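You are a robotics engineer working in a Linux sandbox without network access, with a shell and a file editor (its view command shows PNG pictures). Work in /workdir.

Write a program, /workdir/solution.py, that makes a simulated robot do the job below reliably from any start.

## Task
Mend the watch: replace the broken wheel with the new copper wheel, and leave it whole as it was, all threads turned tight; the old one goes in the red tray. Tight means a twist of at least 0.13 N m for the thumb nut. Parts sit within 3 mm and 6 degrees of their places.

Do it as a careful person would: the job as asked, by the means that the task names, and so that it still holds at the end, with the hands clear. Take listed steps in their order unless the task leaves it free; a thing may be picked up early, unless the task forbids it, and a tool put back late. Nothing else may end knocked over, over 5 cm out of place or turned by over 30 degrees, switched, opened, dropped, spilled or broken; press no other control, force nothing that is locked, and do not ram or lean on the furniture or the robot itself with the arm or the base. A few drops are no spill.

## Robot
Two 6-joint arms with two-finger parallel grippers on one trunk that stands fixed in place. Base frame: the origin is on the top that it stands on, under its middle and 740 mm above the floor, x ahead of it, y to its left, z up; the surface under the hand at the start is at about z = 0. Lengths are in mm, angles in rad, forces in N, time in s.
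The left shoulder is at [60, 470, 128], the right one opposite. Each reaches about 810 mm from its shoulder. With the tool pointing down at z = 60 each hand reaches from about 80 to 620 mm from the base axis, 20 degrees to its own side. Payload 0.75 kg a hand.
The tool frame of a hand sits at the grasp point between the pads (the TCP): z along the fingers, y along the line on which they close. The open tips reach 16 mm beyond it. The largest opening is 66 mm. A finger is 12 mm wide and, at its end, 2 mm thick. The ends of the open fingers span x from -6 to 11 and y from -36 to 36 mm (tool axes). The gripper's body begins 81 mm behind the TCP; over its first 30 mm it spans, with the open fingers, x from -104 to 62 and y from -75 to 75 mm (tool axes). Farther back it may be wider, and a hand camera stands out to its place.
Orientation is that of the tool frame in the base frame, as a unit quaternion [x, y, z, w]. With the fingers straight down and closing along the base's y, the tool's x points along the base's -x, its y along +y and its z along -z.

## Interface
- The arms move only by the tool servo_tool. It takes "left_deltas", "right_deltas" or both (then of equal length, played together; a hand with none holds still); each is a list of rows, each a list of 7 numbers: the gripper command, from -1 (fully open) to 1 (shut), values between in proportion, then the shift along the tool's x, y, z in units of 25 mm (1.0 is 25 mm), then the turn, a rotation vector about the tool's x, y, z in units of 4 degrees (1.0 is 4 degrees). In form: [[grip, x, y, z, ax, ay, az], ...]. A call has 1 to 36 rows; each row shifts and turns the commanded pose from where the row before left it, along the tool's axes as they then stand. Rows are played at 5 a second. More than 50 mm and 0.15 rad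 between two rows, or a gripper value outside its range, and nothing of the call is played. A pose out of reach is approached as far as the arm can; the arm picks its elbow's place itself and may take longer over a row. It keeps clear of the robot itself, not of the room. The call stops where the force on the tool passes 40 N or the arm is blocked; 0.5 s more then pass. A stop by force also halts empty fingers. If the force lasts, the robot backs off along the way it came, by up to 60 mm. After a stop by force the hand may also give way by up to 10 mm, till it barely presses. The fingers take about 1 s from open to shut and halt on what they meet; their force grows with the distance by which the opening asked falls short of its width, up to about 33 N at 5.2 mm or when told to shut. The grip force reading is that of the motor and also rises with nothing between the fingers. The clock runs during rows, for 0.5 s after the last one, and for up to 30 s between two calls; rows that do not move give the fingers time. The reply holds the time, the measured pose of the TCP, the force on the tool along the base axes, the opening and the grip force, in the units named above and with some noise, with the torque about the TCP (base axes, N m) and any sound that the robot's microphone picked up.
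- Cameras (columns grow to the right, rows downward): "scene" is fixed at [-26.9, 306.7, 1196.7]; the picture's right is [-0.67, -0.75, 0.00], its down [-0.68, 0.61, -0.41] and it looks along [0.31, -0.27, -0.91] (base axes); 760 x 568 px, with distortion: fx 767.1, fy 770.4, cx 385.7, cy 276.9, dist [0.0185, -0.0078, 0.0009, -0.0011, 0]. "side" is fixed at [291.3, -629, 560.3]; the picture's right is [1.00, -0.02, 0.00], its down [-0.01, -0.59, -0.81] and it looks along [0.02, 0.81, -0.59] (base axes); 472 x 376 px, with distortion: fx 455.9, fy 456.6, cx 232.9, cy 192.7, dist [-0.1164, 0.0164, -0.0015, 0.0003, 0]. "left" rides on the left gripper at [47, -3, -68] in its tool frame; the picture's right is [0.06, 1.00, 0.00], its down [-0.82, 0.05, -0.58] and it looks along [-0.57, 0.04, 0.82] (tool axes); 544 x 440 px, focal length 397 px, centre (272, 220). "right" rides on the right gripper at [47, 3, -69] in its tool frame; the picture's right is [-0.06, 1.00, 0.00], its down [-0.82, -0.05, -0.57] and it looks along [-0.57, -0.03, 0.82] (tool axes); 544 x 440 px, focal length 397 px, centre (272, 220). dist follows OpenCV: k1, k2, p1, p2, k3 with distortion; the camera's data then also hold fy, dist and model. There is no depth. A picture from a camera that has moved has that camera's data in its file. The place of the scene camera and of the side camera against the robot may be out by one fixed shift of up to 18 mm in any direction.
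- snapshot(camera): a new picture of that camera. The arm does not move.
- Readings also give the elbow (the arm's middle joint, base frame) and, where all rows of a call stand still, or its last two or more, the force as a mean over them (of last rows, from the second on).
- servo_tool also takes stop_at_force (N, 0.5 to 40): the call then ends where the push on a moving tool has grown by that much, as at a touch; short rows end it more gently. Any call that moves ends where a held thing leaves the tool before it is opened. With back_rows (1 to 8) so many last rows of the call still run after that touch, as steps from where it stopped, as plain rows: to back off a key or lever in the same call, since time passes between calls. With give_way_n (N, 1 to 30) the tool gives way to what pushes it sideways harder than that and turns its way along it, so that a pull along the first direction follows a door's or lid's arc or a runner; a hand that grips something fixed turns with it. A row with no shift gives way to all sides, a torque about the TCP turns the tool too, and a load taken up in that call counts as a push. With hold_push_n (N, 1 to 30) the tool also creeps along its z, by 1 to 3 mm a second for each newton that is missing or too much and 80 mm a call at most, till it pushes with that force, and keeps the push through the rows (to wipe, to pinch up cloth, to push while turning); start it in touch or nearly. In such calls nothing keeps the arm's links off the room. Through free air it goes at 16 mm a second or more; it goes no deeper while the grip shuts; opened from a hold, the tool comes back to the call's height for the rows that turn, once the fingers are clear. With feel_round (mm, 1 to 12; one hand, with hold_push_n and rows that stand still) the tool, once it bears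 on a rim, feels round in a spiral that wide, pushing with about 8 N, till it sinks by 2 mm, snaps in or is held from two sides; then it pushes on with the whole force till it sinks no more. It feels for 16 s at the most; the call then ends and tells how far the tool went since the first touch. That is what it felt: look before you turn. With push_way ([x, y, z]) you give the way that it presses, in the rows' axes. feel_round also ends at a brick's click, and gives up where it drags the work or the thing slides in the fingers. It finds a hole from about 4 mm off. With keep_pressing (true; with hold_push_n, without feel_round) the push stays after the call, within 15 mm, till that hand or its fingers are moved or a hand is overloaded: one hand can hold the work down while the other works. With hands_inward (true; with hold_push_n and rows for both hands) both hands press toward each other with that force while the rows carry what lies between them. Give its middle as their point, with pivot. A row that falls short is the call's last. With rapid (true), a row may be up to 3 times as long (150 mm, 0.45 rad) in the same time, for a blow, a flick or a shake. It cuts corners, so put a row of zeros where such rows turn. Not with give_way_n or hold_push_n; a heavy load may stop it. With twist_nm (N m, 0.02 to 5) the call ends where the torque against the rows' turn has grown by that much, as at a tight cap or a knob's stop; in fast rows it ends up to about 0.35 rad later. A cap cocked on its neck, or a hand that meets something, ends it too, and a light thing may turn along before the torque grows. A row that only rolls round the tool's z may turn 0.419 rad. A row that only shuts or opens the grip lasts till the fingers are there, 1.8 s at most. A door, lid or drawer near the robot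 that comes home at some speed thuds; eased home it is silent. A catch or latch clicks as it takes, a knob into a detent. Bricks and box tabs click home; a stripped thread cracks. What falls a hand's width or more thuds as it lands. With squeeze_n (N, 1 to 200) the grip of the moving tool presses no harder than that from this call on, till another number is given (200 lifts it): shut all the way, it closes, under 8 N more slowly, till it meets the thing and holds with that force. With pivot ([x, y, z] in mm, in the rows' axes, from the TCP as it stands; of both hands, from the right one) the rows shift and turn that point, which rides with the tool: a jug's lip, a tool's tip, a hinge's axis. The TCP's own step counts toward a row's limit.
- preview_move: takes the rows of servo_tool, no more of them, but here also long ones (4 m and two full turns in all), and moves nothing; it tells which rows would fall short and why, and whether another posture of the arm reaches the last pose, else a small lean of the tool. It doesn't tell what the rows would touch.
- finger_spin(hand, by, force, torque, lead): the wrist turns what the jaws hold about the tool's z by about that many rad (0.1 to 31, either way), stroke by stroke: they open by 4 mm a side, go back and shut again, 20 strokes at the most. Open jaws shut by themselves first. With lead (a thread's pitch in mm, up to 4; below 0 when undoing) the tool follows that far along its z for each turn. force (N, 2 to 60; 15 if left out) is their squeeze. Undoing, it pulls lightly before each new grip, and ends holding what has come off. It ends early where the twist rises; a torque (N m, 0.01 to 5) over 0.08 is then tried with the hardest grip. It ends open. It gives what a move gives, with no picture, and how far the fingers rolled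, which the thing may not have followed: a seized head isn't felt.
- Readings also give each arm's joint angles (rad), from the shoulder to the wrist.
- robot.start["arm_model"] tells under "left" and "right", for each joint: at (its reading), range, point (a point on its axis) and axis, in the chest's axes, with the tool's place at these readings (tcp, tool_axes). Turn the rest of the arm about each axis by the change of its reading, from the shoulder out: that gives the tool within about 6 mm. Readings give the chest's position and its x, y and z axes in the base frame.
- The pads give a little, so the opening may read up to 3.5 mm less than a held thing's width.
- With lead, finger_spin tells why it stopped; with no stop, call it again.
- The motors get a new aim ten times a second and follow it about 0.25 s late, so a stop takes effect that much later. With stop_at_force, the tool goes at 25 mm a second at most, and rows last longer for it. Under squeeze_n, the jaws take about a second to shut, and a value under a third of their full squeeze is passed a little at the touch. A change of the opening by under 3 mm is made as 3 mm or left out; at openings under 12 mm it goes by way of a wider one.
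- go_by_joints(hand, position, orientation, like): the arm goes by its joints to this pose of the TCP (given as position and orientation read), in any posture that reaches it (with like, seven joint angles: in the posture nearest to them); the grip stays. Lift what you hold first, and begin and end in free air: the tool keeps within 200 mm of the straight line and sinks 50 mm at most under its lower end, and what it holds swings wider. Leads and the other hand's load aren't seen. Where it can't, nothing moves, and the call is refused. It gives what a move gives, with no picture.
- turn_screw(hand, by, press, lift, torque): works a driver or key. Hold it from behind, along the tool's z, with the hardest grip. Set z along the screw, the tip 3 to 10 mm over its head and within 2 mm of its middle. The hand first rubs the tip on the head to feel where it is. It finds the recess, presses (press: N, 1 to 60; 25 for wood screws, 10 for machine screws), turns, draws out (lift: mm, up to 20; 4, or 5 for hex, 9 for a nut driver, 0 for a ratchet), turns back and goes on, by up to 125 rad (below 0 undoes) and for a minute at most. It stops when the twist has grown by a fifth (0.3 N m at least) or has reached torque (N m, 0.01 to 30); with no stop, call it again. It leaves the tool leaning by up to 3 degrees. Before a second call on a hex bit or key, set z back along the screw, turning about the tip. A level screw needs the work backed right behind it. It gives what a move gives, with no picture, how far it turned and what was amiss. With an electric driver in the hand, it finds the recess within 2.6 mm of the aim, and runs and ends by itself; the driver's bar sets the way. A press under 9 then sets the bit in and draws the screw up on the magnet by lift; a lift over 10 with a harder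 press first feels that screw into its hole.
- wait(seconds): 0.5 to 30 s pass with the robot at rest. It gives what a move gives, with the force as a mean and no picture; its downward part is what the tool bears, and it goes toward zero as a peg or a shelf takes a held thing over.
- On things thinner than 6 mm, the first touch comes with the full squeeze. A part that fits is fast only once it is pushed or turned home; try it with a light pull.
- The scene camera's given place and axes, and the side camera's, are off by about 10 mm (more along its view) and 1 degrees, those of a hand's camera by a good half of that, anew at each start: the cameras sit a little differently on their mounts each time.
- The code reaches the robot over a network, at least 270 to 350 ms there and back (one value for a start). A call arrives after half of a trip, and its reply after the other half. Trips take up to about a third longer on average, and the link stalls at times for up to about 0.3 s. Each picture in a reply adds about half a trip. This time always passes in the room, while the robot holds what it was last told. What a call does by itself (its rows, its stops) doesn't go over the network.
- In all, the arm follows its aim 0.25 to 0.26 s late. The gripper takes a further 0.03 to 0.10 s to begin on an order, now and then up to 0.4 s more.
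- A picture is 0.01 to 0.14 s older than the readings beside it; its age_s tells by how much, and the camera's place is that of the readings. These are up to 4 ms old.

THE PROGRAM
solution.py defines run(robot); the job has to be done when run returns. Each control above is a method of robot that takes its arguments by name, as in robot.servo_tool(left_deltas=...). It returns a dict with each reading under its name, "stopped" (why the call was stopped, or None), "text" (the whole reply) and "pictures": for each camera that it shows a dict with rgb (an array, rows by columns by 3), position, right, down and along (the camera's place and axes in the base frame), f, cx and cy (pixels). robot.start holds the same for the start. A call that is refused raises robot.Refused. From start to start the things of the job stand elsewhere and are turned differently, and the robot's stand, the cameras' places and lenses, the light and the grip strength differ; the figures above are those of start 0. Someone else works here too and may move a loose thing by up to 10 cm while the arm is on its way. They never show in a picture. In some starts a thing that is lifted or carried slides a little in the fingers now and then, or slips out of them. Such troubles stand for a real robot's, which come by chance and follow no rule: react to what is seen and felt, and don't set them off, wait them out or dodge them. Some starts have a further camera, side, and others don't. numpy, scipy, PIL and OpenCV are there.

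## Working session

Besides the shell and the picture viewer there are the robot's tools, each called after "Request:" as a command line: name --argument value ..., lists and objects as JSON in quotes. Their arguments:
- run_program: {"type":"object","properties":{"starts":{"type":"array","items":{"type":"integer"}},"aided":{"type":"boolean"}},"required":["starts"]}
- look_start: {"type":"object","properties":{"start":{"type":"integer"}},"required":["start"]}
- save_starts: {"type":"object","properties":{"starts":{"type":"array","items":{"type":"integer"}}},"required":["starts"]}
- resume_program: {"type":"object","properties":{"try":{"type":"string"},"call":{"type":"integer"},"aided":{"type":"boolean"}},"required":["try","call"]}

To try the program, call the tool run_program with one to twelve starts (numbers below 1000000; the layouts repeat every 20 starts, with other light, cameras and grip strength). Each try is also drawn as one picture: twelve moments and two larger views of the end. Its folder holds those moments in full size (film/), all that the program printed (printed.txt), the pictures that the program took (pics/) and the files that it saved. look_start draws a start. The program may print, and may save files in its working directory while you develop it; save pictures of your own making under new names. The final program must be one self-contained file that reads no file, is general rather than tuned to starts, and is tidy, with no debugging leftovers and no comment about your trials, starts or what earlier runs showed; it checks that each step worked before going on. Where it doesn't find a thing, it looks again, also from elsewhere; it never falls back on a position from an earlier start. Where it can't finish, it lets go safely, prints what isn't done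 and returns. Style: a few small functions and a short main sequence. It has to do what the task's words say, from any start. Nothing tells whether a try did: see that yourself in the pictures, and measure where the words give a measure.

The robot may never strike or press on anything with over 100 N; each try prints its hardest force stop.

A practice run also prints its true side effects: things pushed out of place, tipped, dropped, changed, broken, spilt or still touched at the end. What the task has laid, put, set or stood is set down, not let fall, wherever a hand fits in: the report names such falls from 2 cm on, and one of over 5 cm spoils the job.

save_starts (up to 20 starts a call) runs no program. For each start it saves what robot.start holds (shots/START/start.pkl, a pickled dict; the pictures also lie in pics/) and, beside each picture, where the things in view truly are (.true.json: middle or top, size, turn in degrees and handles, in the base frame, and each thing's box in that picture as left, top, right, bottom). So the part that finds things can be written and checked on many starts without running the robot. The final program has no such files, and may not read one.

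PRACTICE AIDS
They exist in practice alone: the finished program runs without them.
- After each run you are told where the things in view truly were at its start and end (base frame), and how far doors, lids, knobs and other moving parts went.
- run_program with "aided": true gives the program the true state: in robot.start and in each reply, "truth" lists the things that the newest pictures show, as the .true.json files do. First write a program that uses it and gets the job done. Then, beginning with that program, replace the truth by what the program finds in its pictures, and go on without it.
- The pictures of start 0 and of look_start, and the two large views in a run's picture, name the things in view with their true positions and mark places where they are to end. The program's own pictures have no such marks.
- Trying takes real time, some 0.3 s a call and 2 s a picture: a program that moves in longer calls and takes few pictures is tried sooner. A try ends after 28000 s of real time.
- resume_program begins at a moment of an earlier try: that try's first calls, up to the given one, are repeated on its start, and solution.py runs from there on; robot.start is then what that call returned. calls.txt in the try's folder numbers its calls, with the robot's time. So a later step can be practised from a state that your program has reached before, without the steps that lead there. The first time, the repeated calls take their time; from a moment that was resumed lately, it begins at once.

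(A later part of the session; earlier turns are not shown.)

```bash
cd /workdir; wc -l src/*.py; cat src/a_geometry.py src/b_pictures.py src/c_shapes.py
```

```text
   74 src/a_geometry.py
  144 src/b_pictures.py
   91 src/c_shapes.py
  266 src/d_arm.py
   84 src/e_parts.py
  235 src/f_bench.py
  328 src/g_job.py
 1222 total
"""Mend the watch: strip it, swap the broken wheel for the copper one, and build it up again.

Places are in the frame of the watch: the origin on the table under its axis, x towards XII, z up.
Lengths are in mm; angles are in degrees, except those of joints and rotation vectors.
"""
from collections import namedtuple
from contextlib import suppress
from dataclasses import dataclass, replace
from itertools import chain

import cv2
import numpy as np
from numpy.linalg import inv, norm
from scipy.ndimage import distance_transform_edt, gaussian_filter1d, maximum_filter
from scipy.spatial.transform import Rotation

# ---------------------------------------------------------------- geometry

UP = np.array([0.0, 0.0, 1.0])
TIP = 16.0


def pose(position=(0, 0, 0), turn=(0, 0, 0)):
    """A 4 x 4 pose from a position and a rotation vector or matrix."""
    out = np.eye(4)
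    turn = np.asarray(turn, float)
    out[:3, :3] = turn if turn.ndim == 2 else cv2.Rodrigues(turn)[0]
    out[:3, 3] = position
    return out


def place(frame, points):
    return np.asarray(points, float) @ frame[:3, :3].T + frame[:3, 3]


def gap(a, b):
    """Shift and rotation vector that lead from pose a to pose b, in their common axes."""
    return np.r_[b[:3, 3] - a[:3, 3], Rotation.from_matrix(b[:3, :3] @ a[:3, :3].T).as_rotvec()]


def nudged(frame, step):
    return pose(frame[:3, 3] + step[:3], cv2.Rodrigues(np.asarray(step[3:], float))[0] @ frame[:3, :3])


def raised(frame, height):
    return pose(height * UP) @ frame


def polar(radius, degrees, z=0.0):
    angle = np.radians(degrees)
    return np.stack(np.broadcast_arrays(radius * np.cos(angle), radius * np.sin(angle), z), -1)


def upright(position, degrees=0.0):
    return pose(position, UP * np.radians(degrees))


def heading(frame):
    return np.degrees(np.arctan2(frame[1, 0], frame[0, 0]))


def wrap(degrees, period=360.0):
    return (degrees + period / 2) % period - period / 2


def pointing_down(tips, degrees):
    """The tool with its axis upright, its fingertips at tips and its camera looking towards degrees."""
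    return upright(tips, degrees) @ pose(TIP * UP, np.diag([-1.0, 1.0, -1.0]))


def spread(*sigmas):
    return np.diag(np.hstack(sigmas) ** 2.0)


# ---------------------------------------------------------------- pictures

# Weightings of a picture's log colours.
BRIGHT = np.array([1, 1, 1]) / 3
WARM = np.array([0.7, 0.0, -0.7])
RED = np.array([0.9, -0.7, -0.2])


class View:
    """A picture and the pose of the camera that took it."""

    def __init__(self, picture, camera):
        self.camera = camera
        self.focus = np.array([picture["f"], picture.get("fy", picture["f"])])
        self.middle = np.array([picture["cx"], picture["cy"]]) - 0.5
        self.distortion = picture.get("dist", np.zeros(5))
        self.image = cv2.GaussianBlur(picture["rgb"].astype(np.float32) + 12, (0, 0), 0.6)
        self.blind = np.ones(self.image.shape[:2], np.uint8)
        self.blind[3:-3, 3:-3] = 0

    def project(self, points):
        local = (np.asarray(points, float) - self.camera[:3, 3]) @ self.camera[:3, :3]
        depth = np.maximum(local[..., 2], 5.0)
        x, y = local[..., 0] / depth, local[..., 1] / depth
        if any(self.distortion):
            k1, k2, p1, p2, k3 = self.distortion
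            r2 = np.minimum(x * x + y * y, 1.0)
            scale = 1 + r2 * (k1 + r2 * (k2 + r2 * k3))
            x, y = (x * scale + 2 * p1 * x * y + p2 * (r2 + 2 * x * x),
                    y * scale + 2 * p2 * x * y + p1 * (r2 + 2 * y * y))
        return np.stack([x, y], -1) * self.focus + self.middle

    def sample(self, pixels):
        pixels = np.clip(pixels, -9, 9999).astype(np.float32)
        return cv2.remap(self.image, pixels[..., 0], pixels[..., 1], cv2.INTER_LINEAR, borderMode=cv2.BORDER_REPLICATE)

    def sees(self, pixels):
        rows, columns = self.blind.shape
        return self.blind[np.clip(pixels[..., 1], 0, rows - 1).round().astype(int),
                          np.clip(pixels[..., 0], 0, columns - 1).round().astype(int)] == 0

    def hide(self, points):
        """Leave out the part of the picture that the hull of these points covers."""
        hull = cv2.convexHull(np.clip(self.project(points), -3000, 3000).astype(np.int32))
        cv2.fillConvexPoly(self.blind, hull, 1)
        cv2.polylines(self.blind, [hull], True, 1, 6)

    def from_above(self, centre, half, step):
        """A level square of points round centre, their log colours, and which of them are in sight."""
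        ticks = np.arange(-half, half + step / 2, step)
        points = np.stack(np.broadcast_arrays(ticks[:, None], ticks[None], 0.0), -1) + centre
        pixels = self.project(points)
        return points, np.log(self.sample(pixels)), self.sees(pixels)


def camera_of(picture):
    axes = np.array([picture["right"], picture["down"], picture["along"]]).T
    return pose(picture["position"], Rotation.from_matrix(axes).as_matrix())


def spots(view, rings, centre, half, most=4):
    """The places near centre that best show a pattern of rings, each (inner, outer, colour weighting)."""
    size = max(outer for _, outer, _ in rings)
    step = max(1.0, size / 40)
    points, colours, seen = view.from_above(centre, half + size, step)
    ticks = np.arange(-int(size / step), int(size / step) + 1) * step
    radius, score = np.hypot(ticks[:, None], ticks), 0
    for inner, outer, colour in rings:
        ring = ((radius >= inner) & (radius <= outer)).astype(float)
        cover = cv2.filter2D(seen * 1.0, -1, ring / ring.sum())
        mean = cv2.filter2D(seen * (colours @ colour), -1, ring / ring.sum()) / np.maximum(cover, 0.01)
        score = score + np.where(cover > 0.4, mean, -9)
    peaks = (score == maximum_filter(score, int(size / step) | 1)) & (score > 0.15)
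    peaks &= abs(points - centre).max(-1) <= half
    return points[peaks][np.argsort(-score[peaks])[:most]]


# An edge: its points, its direction there, the way across it, and the colour weighting that rises on that
# way ("line" for a dark line). Where a wall hangs from the edge and faces the eye, its foot is seen instead.
Curve = namedtuple("Curve", "points along across change wall", defaults=[0.0])
Fit = namedtuple("Fit", "pose share count doubt")


def find_edges(view, frame, curve, reach):
    """Search across a curve for its edge. Gives its visible points, their finds, normals and success."""
    facing = ((place(inv(frame), view.camera[:3, 3]) - curve.points) * curve.across).sum(1) > 0
    points = curve.points - curve.wall * facing[:, None] * UP
    at, ahead, outside = (view.project(place(frame, points + 0.1 * way)) for way in (0, curve.along, curve.across))
    normal = (ahead - at)[:, ::-1] * [1, -1]
    normal *= (np.sign((normal * (outside - at)).sum(1)) / (norm(normal, axis=1) + 1e-12))[:, None]
    steps = np.arange(-reach - 3, reach + 3.01, 0.5)
    profile, line = view.sample(at[:, None] + steps[:, None] * normal[:, None]), isinstance(curve.change, str)
    slopes, strength = (gaussian_filter1d(values, 2, axis=1, order=1 + line)
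                        for values in (profile, np.log(profile) @ (4 * BRIGHT if line else 2 * curve.change)))
    here = strength[:, 6:-6] * (strength[:, 6:-6] >= strength[:, 5:-7]) * (strength[:, 6:-6] > strength[:, 7:-5])
    score = np.sqrt(np.clip(here, 0, 0.15 if line else 0.4)) * np.exp(-0.4 * (steps[6:-6] / reach) ** 2)
    row, peak = np.arange(len(at)), score.argmax(1) + 6
    before, top, after = ((slopes[row, peak + side] * slopes[row, peak]).sum(1) for side in (-1, 0, 1))
    offset = steps[peak] + np.clip(0.25 * (after - before) / np.maximum(2 * top - before - after, 1e-9), -1, 1)
    seen = view.sees(at)
    return points[seen], (at + offset[:, None] * normal)[seen], normal[seen], (score.max(1) > 0.1)[seen]


def staged(curves, *reaches):
    return [(curves, reach) for reach in reaches]


def fit(view, stages, guess, doubt, start=None):
    """Fit a shape's edges to a picture, in stages of (curves, reach of the search in pixels).

    doubt is the covariance of guess, and start is where the search begins. Gives the pose, the
    share of the visible edge points that agree with it, their number, and the doubt that is left.
    """
    step, stiffness = gap(guess, guess if start is None else start), inv(doubt)
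    for curves, reach in stages:
        edges = [find_edges(view, nudged(guess, step), curve, reach) for curve in curves]
        points, finds, normals, found = map(np.concatenate, zip(*edges))
        if found.sum() < 6:
            return Fit(guess, 0.0, 0, doubt)

        def misses(trial):
            return ((view.project(place(nudged(guess, trial), points)) - finds) * normals).sum(1)

        miss = misses(step)
        slope = np.array([misses(step + 1e-4 * axis) - miss for axis in np.eye(6)]).T / 1e-4
        for turn in range(5):
            weight = found / (1 + (miss / max(0.4, reach / (2 + 2 * turn))) ** 2)
            left = inv(slope.T @ (slope * weight[:, None]) + stiffness)
            step = step - left @ (slope.T @ (weight * miss) + stiffness @ step)
            miss = misses(step)
    agree = found & (abs(miss) < 1.0)
    return Fit(nudged(guess, step), agree.mean(), int(agree.sum()), left)


def best(fits, enough=1.0):
    """The best of these fits, or the first of which this share agrees."""
    tried = []
    for found in fits:
        if found.share > enough and found.count > 50:
            return found
        tried.append(found)
    return max(tried, key=lambda found: found.count * found.share)


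# ---------------------------------------------------------------- shapes

def circle(radius, z, change, count, wall=0.0, centre=(0, 0, 0)):
    degrees = (np.arange(count) + 0.5) * 360 / count
    return Curve(polar(radius, degrees, z) + centre, polar(1, degrees + 90), polar(1, degrees), change, wall)


def lines(starts, ends, change, count, wall=0.0, across=None):
    """Straight edges; unless told otherwise, the way across them is level and to their right."""
    starts, ends = np.atleast_2d(starts, ends)
    share = (np.arange(count) + 0.5) / count
    points = (starts[:, None] + share[:, None] * (ends - starts)[:, None]).reshape(-1, 3)
    along = np.repeat((ends - starts) / norm(ends - starts, axis=1)[:, None], count, 0)
    return Curve(points, along, np.cross(along, UP) if across is None else np.array(across, float), change, wall)


def outline(corners, change, count, wall=0.0):
    return lines(corners[:-1], corners[1:], change, count, wall)


def moved(curves, frame):
    turn = frame[:3, :3].T
    return [Curve(place(frame, c.points), c.along @ turn, c.across @ turn, c.change, c.wall) for c in curves]


def merged(curves):
    """One curve from several of the same kind."""
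    return Curve(*(np.concatenate([curve[field] for curve in curves]) for field in range(3)), *curves[0][3:])


def cogs(teeth, colour):
    """The toothed edge of a wheel of module 2, with a tooth along x."""
    radius = teeth + np.array([-2.25, 0, 1.8, 1.8, 0, -2.25])
    flanks = np.degrees(np.array([-1.56, -1.32, -0.54, 0.54, 1.32, 1.56]) / radius)
    corners = polar(np.tile(radius, teeth), (np.arange(teeth)[:, None] * 360 / teeth + flanks).ravel(), 4.4)
    return outline(np.r_[corners, corners[:1]], -colour, 1, 4.4)


def hand_shape(colour, neck, widest, half, tip):
    side = np.array([[18, 1.9, 2.5], [neck, 1.9, 2.5], [widest, half, 2.5], [tip, 0, 2.5]])
    return [circle(9, 9.7, -colour, 60, 9.7), outline(np.r_[side * [1, -1, 1], side[-2::-1]], -colour, 10, 2.3)]


def tray_shape():
    starts = np.array([[50, -30, 20], [40, 40, 20], [-50, 30, 20], [-40, -40, 20.0]])
    return [lines(starts, starts * [[1, -1, 1], [-1, 1, 1], [1, -1, 1], [-1, 1, 1]], -RED, 50, 20)]


def finger_corners(opening, side):
    """Tip corners (near, far, outer) and two points up the finger (far inner, near outer), from the tips."""
    corners = np.array([[8.2, 0, 0], [-1.6, 0, 0], [8.2, 2, 0], [-17.9, 4.55, -45], [16.4, 19.3, -40]])
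    return (corners + [0, opening / 2, 0]) * [1, side, 1]


def finger_edges(opening):
    curves = []
    for side in (1, -1):
        near, far, outer, far_up, outer_up = finger_corners(opening, side)
        curves += [lines(near + 0.12 * (far - near), far + 0.12 * (near - far), BRIGHT, 14, across=(0, -side, 0)),
                   lines(far + 0.05 * (far_up - far), far_up, BRIGHT, 25, across=(0, -side, 0)),
                   lines(outer + 0.05 * (outer_up - outer), outer_up, BRIGHT, 25, across=(1, side, 0))]
    return curves


def finger_hull(opening, side):
    near, far, outer, far_up, outer_up = finger_corners(opening, side)
    return np.array([near, far, outer, far + 1.4 * (far_up - far), outer + 1.4 * (outer_up - outer)]) + TIP * UP


def dial_stages(z):
    """The stages that fit the dial with its face at this height: rims and hours, then all its print."""
    def ticks(degrees, inner, outer, count):
        return lines(polar(inner, degrees, z), polar(outer, degrees, z), "line", count)

    rims = [circle(86, z, WARM - BRIGHT, 180), circle(40, z, BRIGHT - WARM, 90)]
    hours = ticks(np.arange(30, 360, 30), 74, 78.5, 5)
    marks = [outline(np.array([[64.6, -7, z], [81.7, 0, z], [64.6, 7, z], [64.6, -7, z]]), -RED, 12)]
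    fine = [merged([circle(42, z, "line", 90), circle(60, z, "line", 150), circle(83, z, "line", 120),
                    ticks(np.arange(0, 360, 6), 79.8, 81.5, 2), hours])]
    return staged(rims + marks + [hours], 20, 12, 6) + staged(fine + marks, 3, 2, 1.5)


STUDS = (60, 180, -60)
CASE = [circle(88.75, 30, -WARM, 120), circle(84.8, 11.55, WARM, 160),
        merged([circle(6.5, 31.35, -WARM, 30, 19.8, polar(72, stud)) for stud in STUDS]),
        merged([circle(3, 31.35, WARM, 14, 0, polar(72, stud)) for stud in STUDS])]
CENTRE_WHEEL = moved([cogs(24, WARM), merged([circle(3.7, 4.4, WARM, 16, 0, polar(14.7, 14.8 + 60 * hole))
                                              for hole in range(6)])], pose(11.8 * UP))
WATCH_RINGS = [(12, 35, -BRIGHT / 2), (46, 82, BRIGHT), (92, 104, -BRIGHT / 2)]
```

```bash
cd /workdir; cat src/d_arm.py src/e_parts.py
```

```text
# ---------------------------------------------------------------- arms

class Trouble(Exception):
    """A step did not work."""


JOINTS = [0, 1, 3, 4, 5, 6]
LEVERS = np.array([500, 500, 400, 200, 200, 100.0])
FRICTION = np.array([3.5, 14, 5.4, 2, 2, 3.2]) * 1e-3
ROLL = 2.95      # rad that the wrist may roll either way
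STRETCH = 603    # the farthest that the wrist gets from the shoulder
REACH = 560      # how far out the hand works with ease
OPEN = 66


class Arm:
    """One arm, steered in the frame of the watch.

    The joints' readings are off, so every sight of the watch refits their offsets and the arm's
    place. The joints also sag and stick, so fine moves lead them by as much, which is refitted too.
    """

    def __init__(self, robot, side):
        self.robot, self.side = robot, side
        model, chest = robot.start["arm_model"][side], np.array(robot.start["chest position"])
        self.signs = np.ones(6) if side == "left" else np.array([-1, 1, 1, -1, 1, -1])
        self.zero = np.array(model["at"])[JOINTS] * self.signs
        self.pivots = np.array(model["point"])[JOINTS] + chest
        self.axes = np.array(model["axis"])[JOINTS] * self.signs[:, None]
        self.axes /= norm(self.axes, axis=1)[:, None]
        self.tool_at_zero = pose(model["tcp"] + chest, Rotation.from_matrix(np.transpose(model["tool_axes"])).as_matrix())
        self.home = pointing_down(self.pivots[0] * [1, 1, 0] + [260, 0, 190], 0)
        self.sag, self.friction = np.array([0, 20, 5.6, 0, 0, 0]) * 1e-3, FRICTION
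        self.base, self.offsets = np.eye(4), np.zeros(6)
        self.doubt = spread([0.035] * 6, 0, 0, 2, 0.003, 0.003, 0, [0.008] * 3)
        self.load, self.held, self.width = None, None, OPEN
        self.note(robot.start)
        self.command, self.anchored = self.reading, False
        self.mount = inv(self.reading) @ camera_of(robot.start["pictures"][side])

    # -- kinematics

    def forward(self, joints, slopes=False):
        frame, axes, pivots = np.eye(4), [], []
        for axis, pivot, angle in zip(self.axes, self.pivots, joints - self.zero):
            axes.append(frame[:3, :3] @ axis)
            pivots.append(place(frame, pivot))
            turn = cv2.Rodrigues(axis * angle)[0]
            frame = frame @ pose(pivot - turn @ pivot, turn)
        frame = frame @ self.tool_at_zero
        return (frame, np.hstack([np.cross(axes, frame[:3, 3] - pivots), axes]).T) if slopes else frame

    def inverse(self, goal, joints):
        """The joints for a pose, drawn in towards the shoulder if it is too far."""
        wrist = place(goal @ inv(self.tool_at_zero), self.pivots[4]) - self.pivots[1]
        excess = max(0, 1 - np.sqrt(STRETCH ** 2 - wrist[2] ** 2) / norm(wrist[:2]))
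        goal = pose(-excess * wrist * [1, 1, 0]) @ goal
        for _ in range(40):
            frame, slopes = self.forward(joints, True)
            step = np.linalg.solve(slopes, gap(frame, goal))
            joints = joints + step * min(1.0, 0.3 / (abs(step).max() + 1e-12))
            joints[2] = max(joints[2], 0.3)
            if abs(step).max() < 1e-6:
                break
        return joints

    def joints_for(self, tool):
        """The readings at which the tool truly has this pose."""
        return self.inverse(inv(self.base) @ tool, self.joints + self.offsets) - self.offsets

    def lag(self, joints):
        """How far the joints sag and stick there. After a stop the robot makes up for the sag itself."""
        scale = np.ones(6)
        scale[1] = norm((self.forward(joints)[:3, 3] - self.pivots[0])[:2]) / 500
        return scale * self.sag * self.anchored, scale * self.friction

    def holding(self, joints):
        """The commanded pose that holds these joints without pushing."""
        return self.forward(joints - self.lag(joints)[0])

    @property
    def tool(self):
        return self.base @ self.forward(self.joints + self.offsets)

    @property
    def tips(self):
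        return place(self.tool, TIP * UP)

    @property
    def shoulder(self):
        return place(self.base, self.pivots[0]) * [1, 1, 0]

    def reach(self, points):
        return norm((points - self.shoulder)[..., :2], axis=-1)

    # -- readings and pictures

    def note(self, reply):
        """Take the readings; the tool's pose sharpens those of the joints."""
        self.reply, self.opening = reply, reply[self.side + "_opening"]
        self.reading = pose(reply[self.side + "_position"], Rotation.from_quat(reply[self.side + "_orientation"]).as_matrix())
        coarse = np.array(reply[self.side + "_joint angles"])[JOINTS] * self.signs
        frame, slopes = self.forward(coarse, True)
        weight = np.array([15, 15, 15, 1500, 1500, 1500.0])
        self.joints = coarse + np.linalg.lstsq(np.vstack([slopes * weight[:, None], 1500 * np.eye(6)]),
                                               np.r_[gap(frame, self.reading) * weight, np.zeros(6)], rcond=None)[0]

    def look(self):
        view = View(self.robot.snapshot(camera=self.side)["pictures"][self.side], self.tool @ self.mount)
        for side in (1, -1):
            view.hide(place(self.tool, finger_hull(self.opening, side)))
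        return view

    def find_mount(self):
        """Fix where the camera sits on the hand from the outline of the open fingers."""
        view = View(self.robot.snapshot(camera=self.side)["pictures"][self.side], self.mount)
        stages = staged(finger_edges(self.opening), 60, 45, 30, 20, 12, 8, 5, 3, 2)
        tips = best(fit(view, stages, pose((x, y, TIP + z)), spread([8] * 3, [0.007] * 3))
                    for x in (-7, 0, 7) for y in (-7, 0, 7) for z in (-8, 0, 8))
        if tips.share < 0.7:
            raise Trouble(f"the {self.side} camera does not show the fingers")
        self.mount = pose(TIP * UP) @ inv(tips.pose) @ self.mount

    def loosen(self, slack):
        """Allow for the watch having slid by about this much."""
        self.doubt = self.doubt + spread([0] * 6, slack, slack, 0, 0, 0, min(slack / 100, 0.05), [0] * 3)

    def corrected(self, change):
        """Joint offsets, base and camera mount after this change of them."""
        about_tips = pose(TIP * UP, change[12:]) @ pose(-TIP * UP)
        return self.offsets + change[:6], pose(change[6:9], change[9:12]) @ self.base, about_tips @ self.mount

    def sight(self, view, stages, share, starts):
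        """Find this share of the watch's edges in a view, and correct the arm by them (a Kalman filter)."""
        def apparent(change):
            offsets, base, mount = self.corrected(change)
            return gap(np.eye(4), view.camera @ inv(base @ self.forward(self.joints + offsets) @ mount))

        doubt = self.doubt + spread([0.001] * 6, 0.5, 0.5, 0.1, 0, 0, 0.002, [0] * 3)
        slope = np.array([apparent(1e-5 * axis) for axis in np.eye(15)]).T / 1e-5
        expected = slope @ doubt @ slope.T
        seen = best((fit(view, stages, np.eye(4), expected, start) for start in starts), share + 0.15)
        if seen.count < 50 or seen.share < share:
            return False
        gain, change = doubt @ slope.T @ inv(expected), np.zeros(15)
        self.doubt = doubt - gain @ (expected - seen.doubt) @ gain.T
        for _ in range(3):
            change += gain @ (gap(np.eye(4), seen.pose) - apparent(change))
        self.offsets, self.base, self.mount = self.corrected(change)
        view.camera = self.tool @ self.mount
        return True

    # -- motion

    def play(self, commands, **options):
        """Send the commanded pose through these poses, one a row. Tells whether it ran to the end."""
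        for first in range(0, len(commands), 36):
            path = [self.command] + commands[first:first + 36]
            steps = [gap(np.eye(4), inv(a) @ b) for a, b in zip(path, path[1:])]
            rows = [np.r_[1 - 2 * self.width / OPEN, step[:3] / 25, np.degrees(step[3:]) / 4].tolist() for step in steps]
            reply = self.robot.servo_tool(**{self.side + "_deltas": rows}, **options)
            self.command, stopped = path[-1], reply["stopped"] or ""
            self.note(reply)
            if stopped:
                self.command, self.anchored = self.forward(self.joints), False
            if self.load and ("left the tool" in stopped or self.opening < self.load.width - 5):
                part, self.load = self.load, None
                fallen = self.tool @ self.held
                part.pose = upright(fallen[:3, 3] * [1, 1, 0], heading(fallen))
                raise Trouble(f"the {part.name} slipped out of the fingers")
            if stopped and "twist_nm" not in options:
                raise Trouble(f"the {self.side} arm was stopped: {stopped}")
            if stopped:
                return False
        return True

    def anchor(self):
        """Tell the arm its commanded pose outright: the sum of the rows drifts, and a stop loses it."""
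        if not self.anchored:
            self.anchored = True
            self.command = self.holding(self.joints)
        self.note(self.robot.go_by_joints(hand=self.side, position=self.command[:3, 3].tolist(),
                                          orientation=Rotation.from_matrix(self.command[:3, :3]).as_quat().tolist(),
                                          like=self.reply[self.side + "_joint angles"]))

    def go(self, tool, stride=20.0):
        """Move straight to a pose, give or take some millimetres, rolling the way the wrist allows."""
        first, last = self.inverse(self.command, self.joints), self.joints_for(tool)
        unrolled = first[5] + last[0] - first[0]
        roll = np.clip(wrap(last[5], 2 * np.pi), -ROLL, ROLL) - unrolled
        step = gap(self.command, self.holding(np.r_[last[:5], unrolled]))
        rows = int(max(norm(step[:3]) / stride, (norm(step[3:]) + abs(roll)) / 0.13)) + 1
        commands, joints = [], first
        for share in np.linspace(0, 1, rows + 1)[1:]:
            joints = self.inverse(nudged(self.command, step * share), joints)
            commands.append(self.forward(joints + [0, 0, 0, 0, 0, share * roll]))
        self.play(commands + commands[-1:])

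    def rise(self, height):
        if self.tips[2] < height - 12:
            self.go(raised(self.tool, height - self.tips[2]))
        if not self.anchored:
            self.anchor()

    def travel(self, tool, height):
        """Go up to this height of the fingertips, across, and down to a pose."""
        drop, step = height - place(tool, TIP * UP)[2], gap(self.tool, tool)
        if norm(step[:2]) > 25 or norm(step[3:]) > 0.3:
            self.rise(height)
            self.go(raised(tool, max(drop, 0)), 30)
            self.anchor()
            if drop < 5:
                return
        self.go(tool, 30)

    def glide(self, tool, free=True):
        """Move straight and gently, leading each joint by its friction. Moves in free air refit the lead."""
        start, first, goal = self.tool, self.joints, self.joints_for(tool)
        step, (sag, friction) = gap(start, tool), self.lag(goal)
        way = np.sign(goal - first) * (abs(goal - first) * LEVERS > 0.2)
        before, lead = self.inverse(self.command, first), way * friction
        aims = [before + share * (first + 0.75 * lead - sag - before) for share in (0.7, 1)]
        for share in np.sin(np.linspace(0, np.pi / 2, 7 + int(norm(step[:3]) / 6))[1:]):
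            aims.append(self.joints_for(nudged(start, step * share)) + min(1, 0.75 + share / 2) * lead - sag)
        self.play([self.forward(aim) for aim in aims + [aims[-1], goal - sag]])
        if free and self.anchored:
            miss = abs(way) * np.clip(self.joints - goal, -0.012, 0.012)
            self.sag = self.sag + 0.3 * miss
            self.friction = np.clip(self.friction - 0.06 * way * miss, 0.5 * FRICTION, 1.6 * FRICTION)

    def settle(self, tool, level, upward, span=0):
        """Glide till the tool is within these tolerances, also at span from its axis."""
        for tries in range(7):
            miss, slack = gap(self.tool, tool), 1 + tries / 8
            high, leaning = abs(miss[2]) > upward * slack, norm(miss[3:5]) > 0.025 * slack
            if np.hypot(norm(miss[:2]), span * miss[5]) < level * slack and not high and not leaning:
                break
            self.glide(tool if high else raised(tool, -miss[2]))

    def line_up(self, tool, span):
        """Come down to a pose till the drift of a descent is known. Gives the aim that cancels it."""
        aim = tool
        for tries in range(5):
            self.settle(raised(tool, 6), 0.6, 2.5, span)
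            self.glide(aim, free=False)
            miss = gap(self.tool, tool) * [1, 1, 0, 0, 0, 1]
            aim = nudged(aim, 0.7 * miss)
            if np.hypot(norm(miss[:2]), span * miss[5]) < 0.6 + tries / 10:
                break
        return aim

    def roll(self, to, width, stride=0.41, shift=0.0, **options):
        """Set the fingers, stop pushing, shift upwards, and roll the wrist alone to this angle.

        No row before the roll may turn at all, or a twist stop would watch that row's axis.
        """
        self.width, turn = width, to - self.joints[5]
        still = pose(self.holding(self.joints)[:3, 3] + shift * UP, self.command[:3, :3])
        angles = np.linspace(0, turn, int(abs(turn) / stride) + 2)
        return self.play([self.command] + [still @ pose(turn=-UP * angle) for angle in angles], **options)

    def set_fingers(self, width):
        self.width = min(width, OPEN)
        self.play([self.command])




# ---------------------------------------------------------------- parts

@dataclass(eq=False)
class Part:
    """A loose thing. Its own frame lies at the middle of its foot."""

    name: str
    stages: list                # how to fit its edges
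    rings: list                 # how to spot it
    radius: float
    height: float
    period: float               # it looks the same after this turn
    width: float = 0            # between the shut fingers
    handle: tuple = (0, 0, 3)   # where the fingertips go
    seat: np.ndarray = None     # its place in the watch
    depth: float = 0            # how far above the seat it comes free
    facing: float = 0           # where the hand's camera looks when the part is gripped at its seat
    pose: np.ndarray = None

    def at(self, frame, within=3):
        return norm(gap(self.pose, frame)[:3]) < within

    @property
    def mounted(self):
        """Whether it is on its post."""
        if self.seat is None:
            return False
        miss = gap(self.seat, self.pose)
        return norm(miss[:2]) < 3 and -4 < miss[2] < self.depth - 2

    def hull(self, frame):
        """Points round its edges and foot when it has this pose."""
        edges = np.concatenate([curve.points for curve in self.stages[0][0]])
        return place(frame, np.r_[edges, edges * [1, 1, 0]])

    def turned(self, frame, degrees):
        """The pose that looks the same as frame and heads most nearly this way."""
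        return frame @ upright((0, 0, 0), self.period * round(wrap(degrees - heading(frame)) / self.period))


def small_part(name, curves, colour, body, *sizes, **details):
    """A part that is spotted as a patch of colour with a radius of body."""
    rings = [(0, 0.85 * body, colour), (body + 6, body + 12, -colour)]
    return Part(name, staged(curves, 14, 8, 4, 3), rings, *sizes, **details)


def wheel(name, colour, **details):
    return small_part(name, [cogs(20, colour)], colour, 20, 22, 9, 18, width=13, handle=(0, 0, 8),
                      seat=upright(polar(44, 105, 11.8), 6), depth=15, facing=-75, **details)


def watch_parts():
    """The cap, the minute hand, the hour hand, the three nuts and the dial."""
    cap = small_part("cap", [circle(7.85, 8.9, -WARM, 80, 8.9)], WARM, 8, 8, 12, 1, width=14.8,
                     seat=upright(62 * UP), depth=6)
    minute = small_part("minute hand", hand_shape(-WARM, 47, 50.5, 4.8, 58.7), -WARM, 9, 50, 10, 360, width=17.5,
                        seat=upright(51 * UP), depth=17)
    hour = small_part("hour hand", hand_shape(-BRIGHT, 27.4, 33.1, 7.3, 45.3), -BRIGHT, 9, 40, 10, 360, width=17.5,
                      seat=upright(41 * UP, -120), depth=27, facing=-90)
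    nuts = [small_part("thumb nut", [circle(10.1, 10.2, -WARM, 100, 10.2)], WARM, 10, 11, 10, 1, width=19.5,
                       seat=upright(polar(72, stud, 40)), depth=10, facing=stud) for stud in STUDS]
    dial = Part("dial", dial_stages(8), [(46, 82, 2 * WARM + BRIGHT), (92, 104, -2 * WARM - BRIGHT)], 86, 8, 360,
                width=44.6, handle=(0, 63, 2.5), seat=upright(32 * UP), depth=16)
    return [cap, minute, hour, *nuts, dial]


def find(view, part, half, levels):
    """Fit a part in a view: where it is thought to be, or else within half of there on one of these levels."""
    def trial(guess, depth):
        found = fit(view, part.stages, guess, spread(5, 5, depth, 0.015, 0.015, 0.15))
        return found._replace(share=0.0) if abs(found.pose[2, 3] - guess[2, 3]) > 3 * depth or found.count < 35 else found

    found = trial(part.pose, 3)
    if found.share < 0.65 or part.seat is None:
        middle = part.height / 2 * UP
        turns = heading(part.pose) + np.arange(0, part.period, 15 if part.period > 90 else 6)
        places = [spot - middle for level in levels
                  for spot in spots(view, part.rings, [*part.pose[:2, 3], level] + middle, half, 3)]
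        found = best([found] + [trial(upright(foot, turn), 4) for foot in places for turn in turns])
    if found.share > 0.5:
        part.pose = found.pose
    return found.share > 0.5
```

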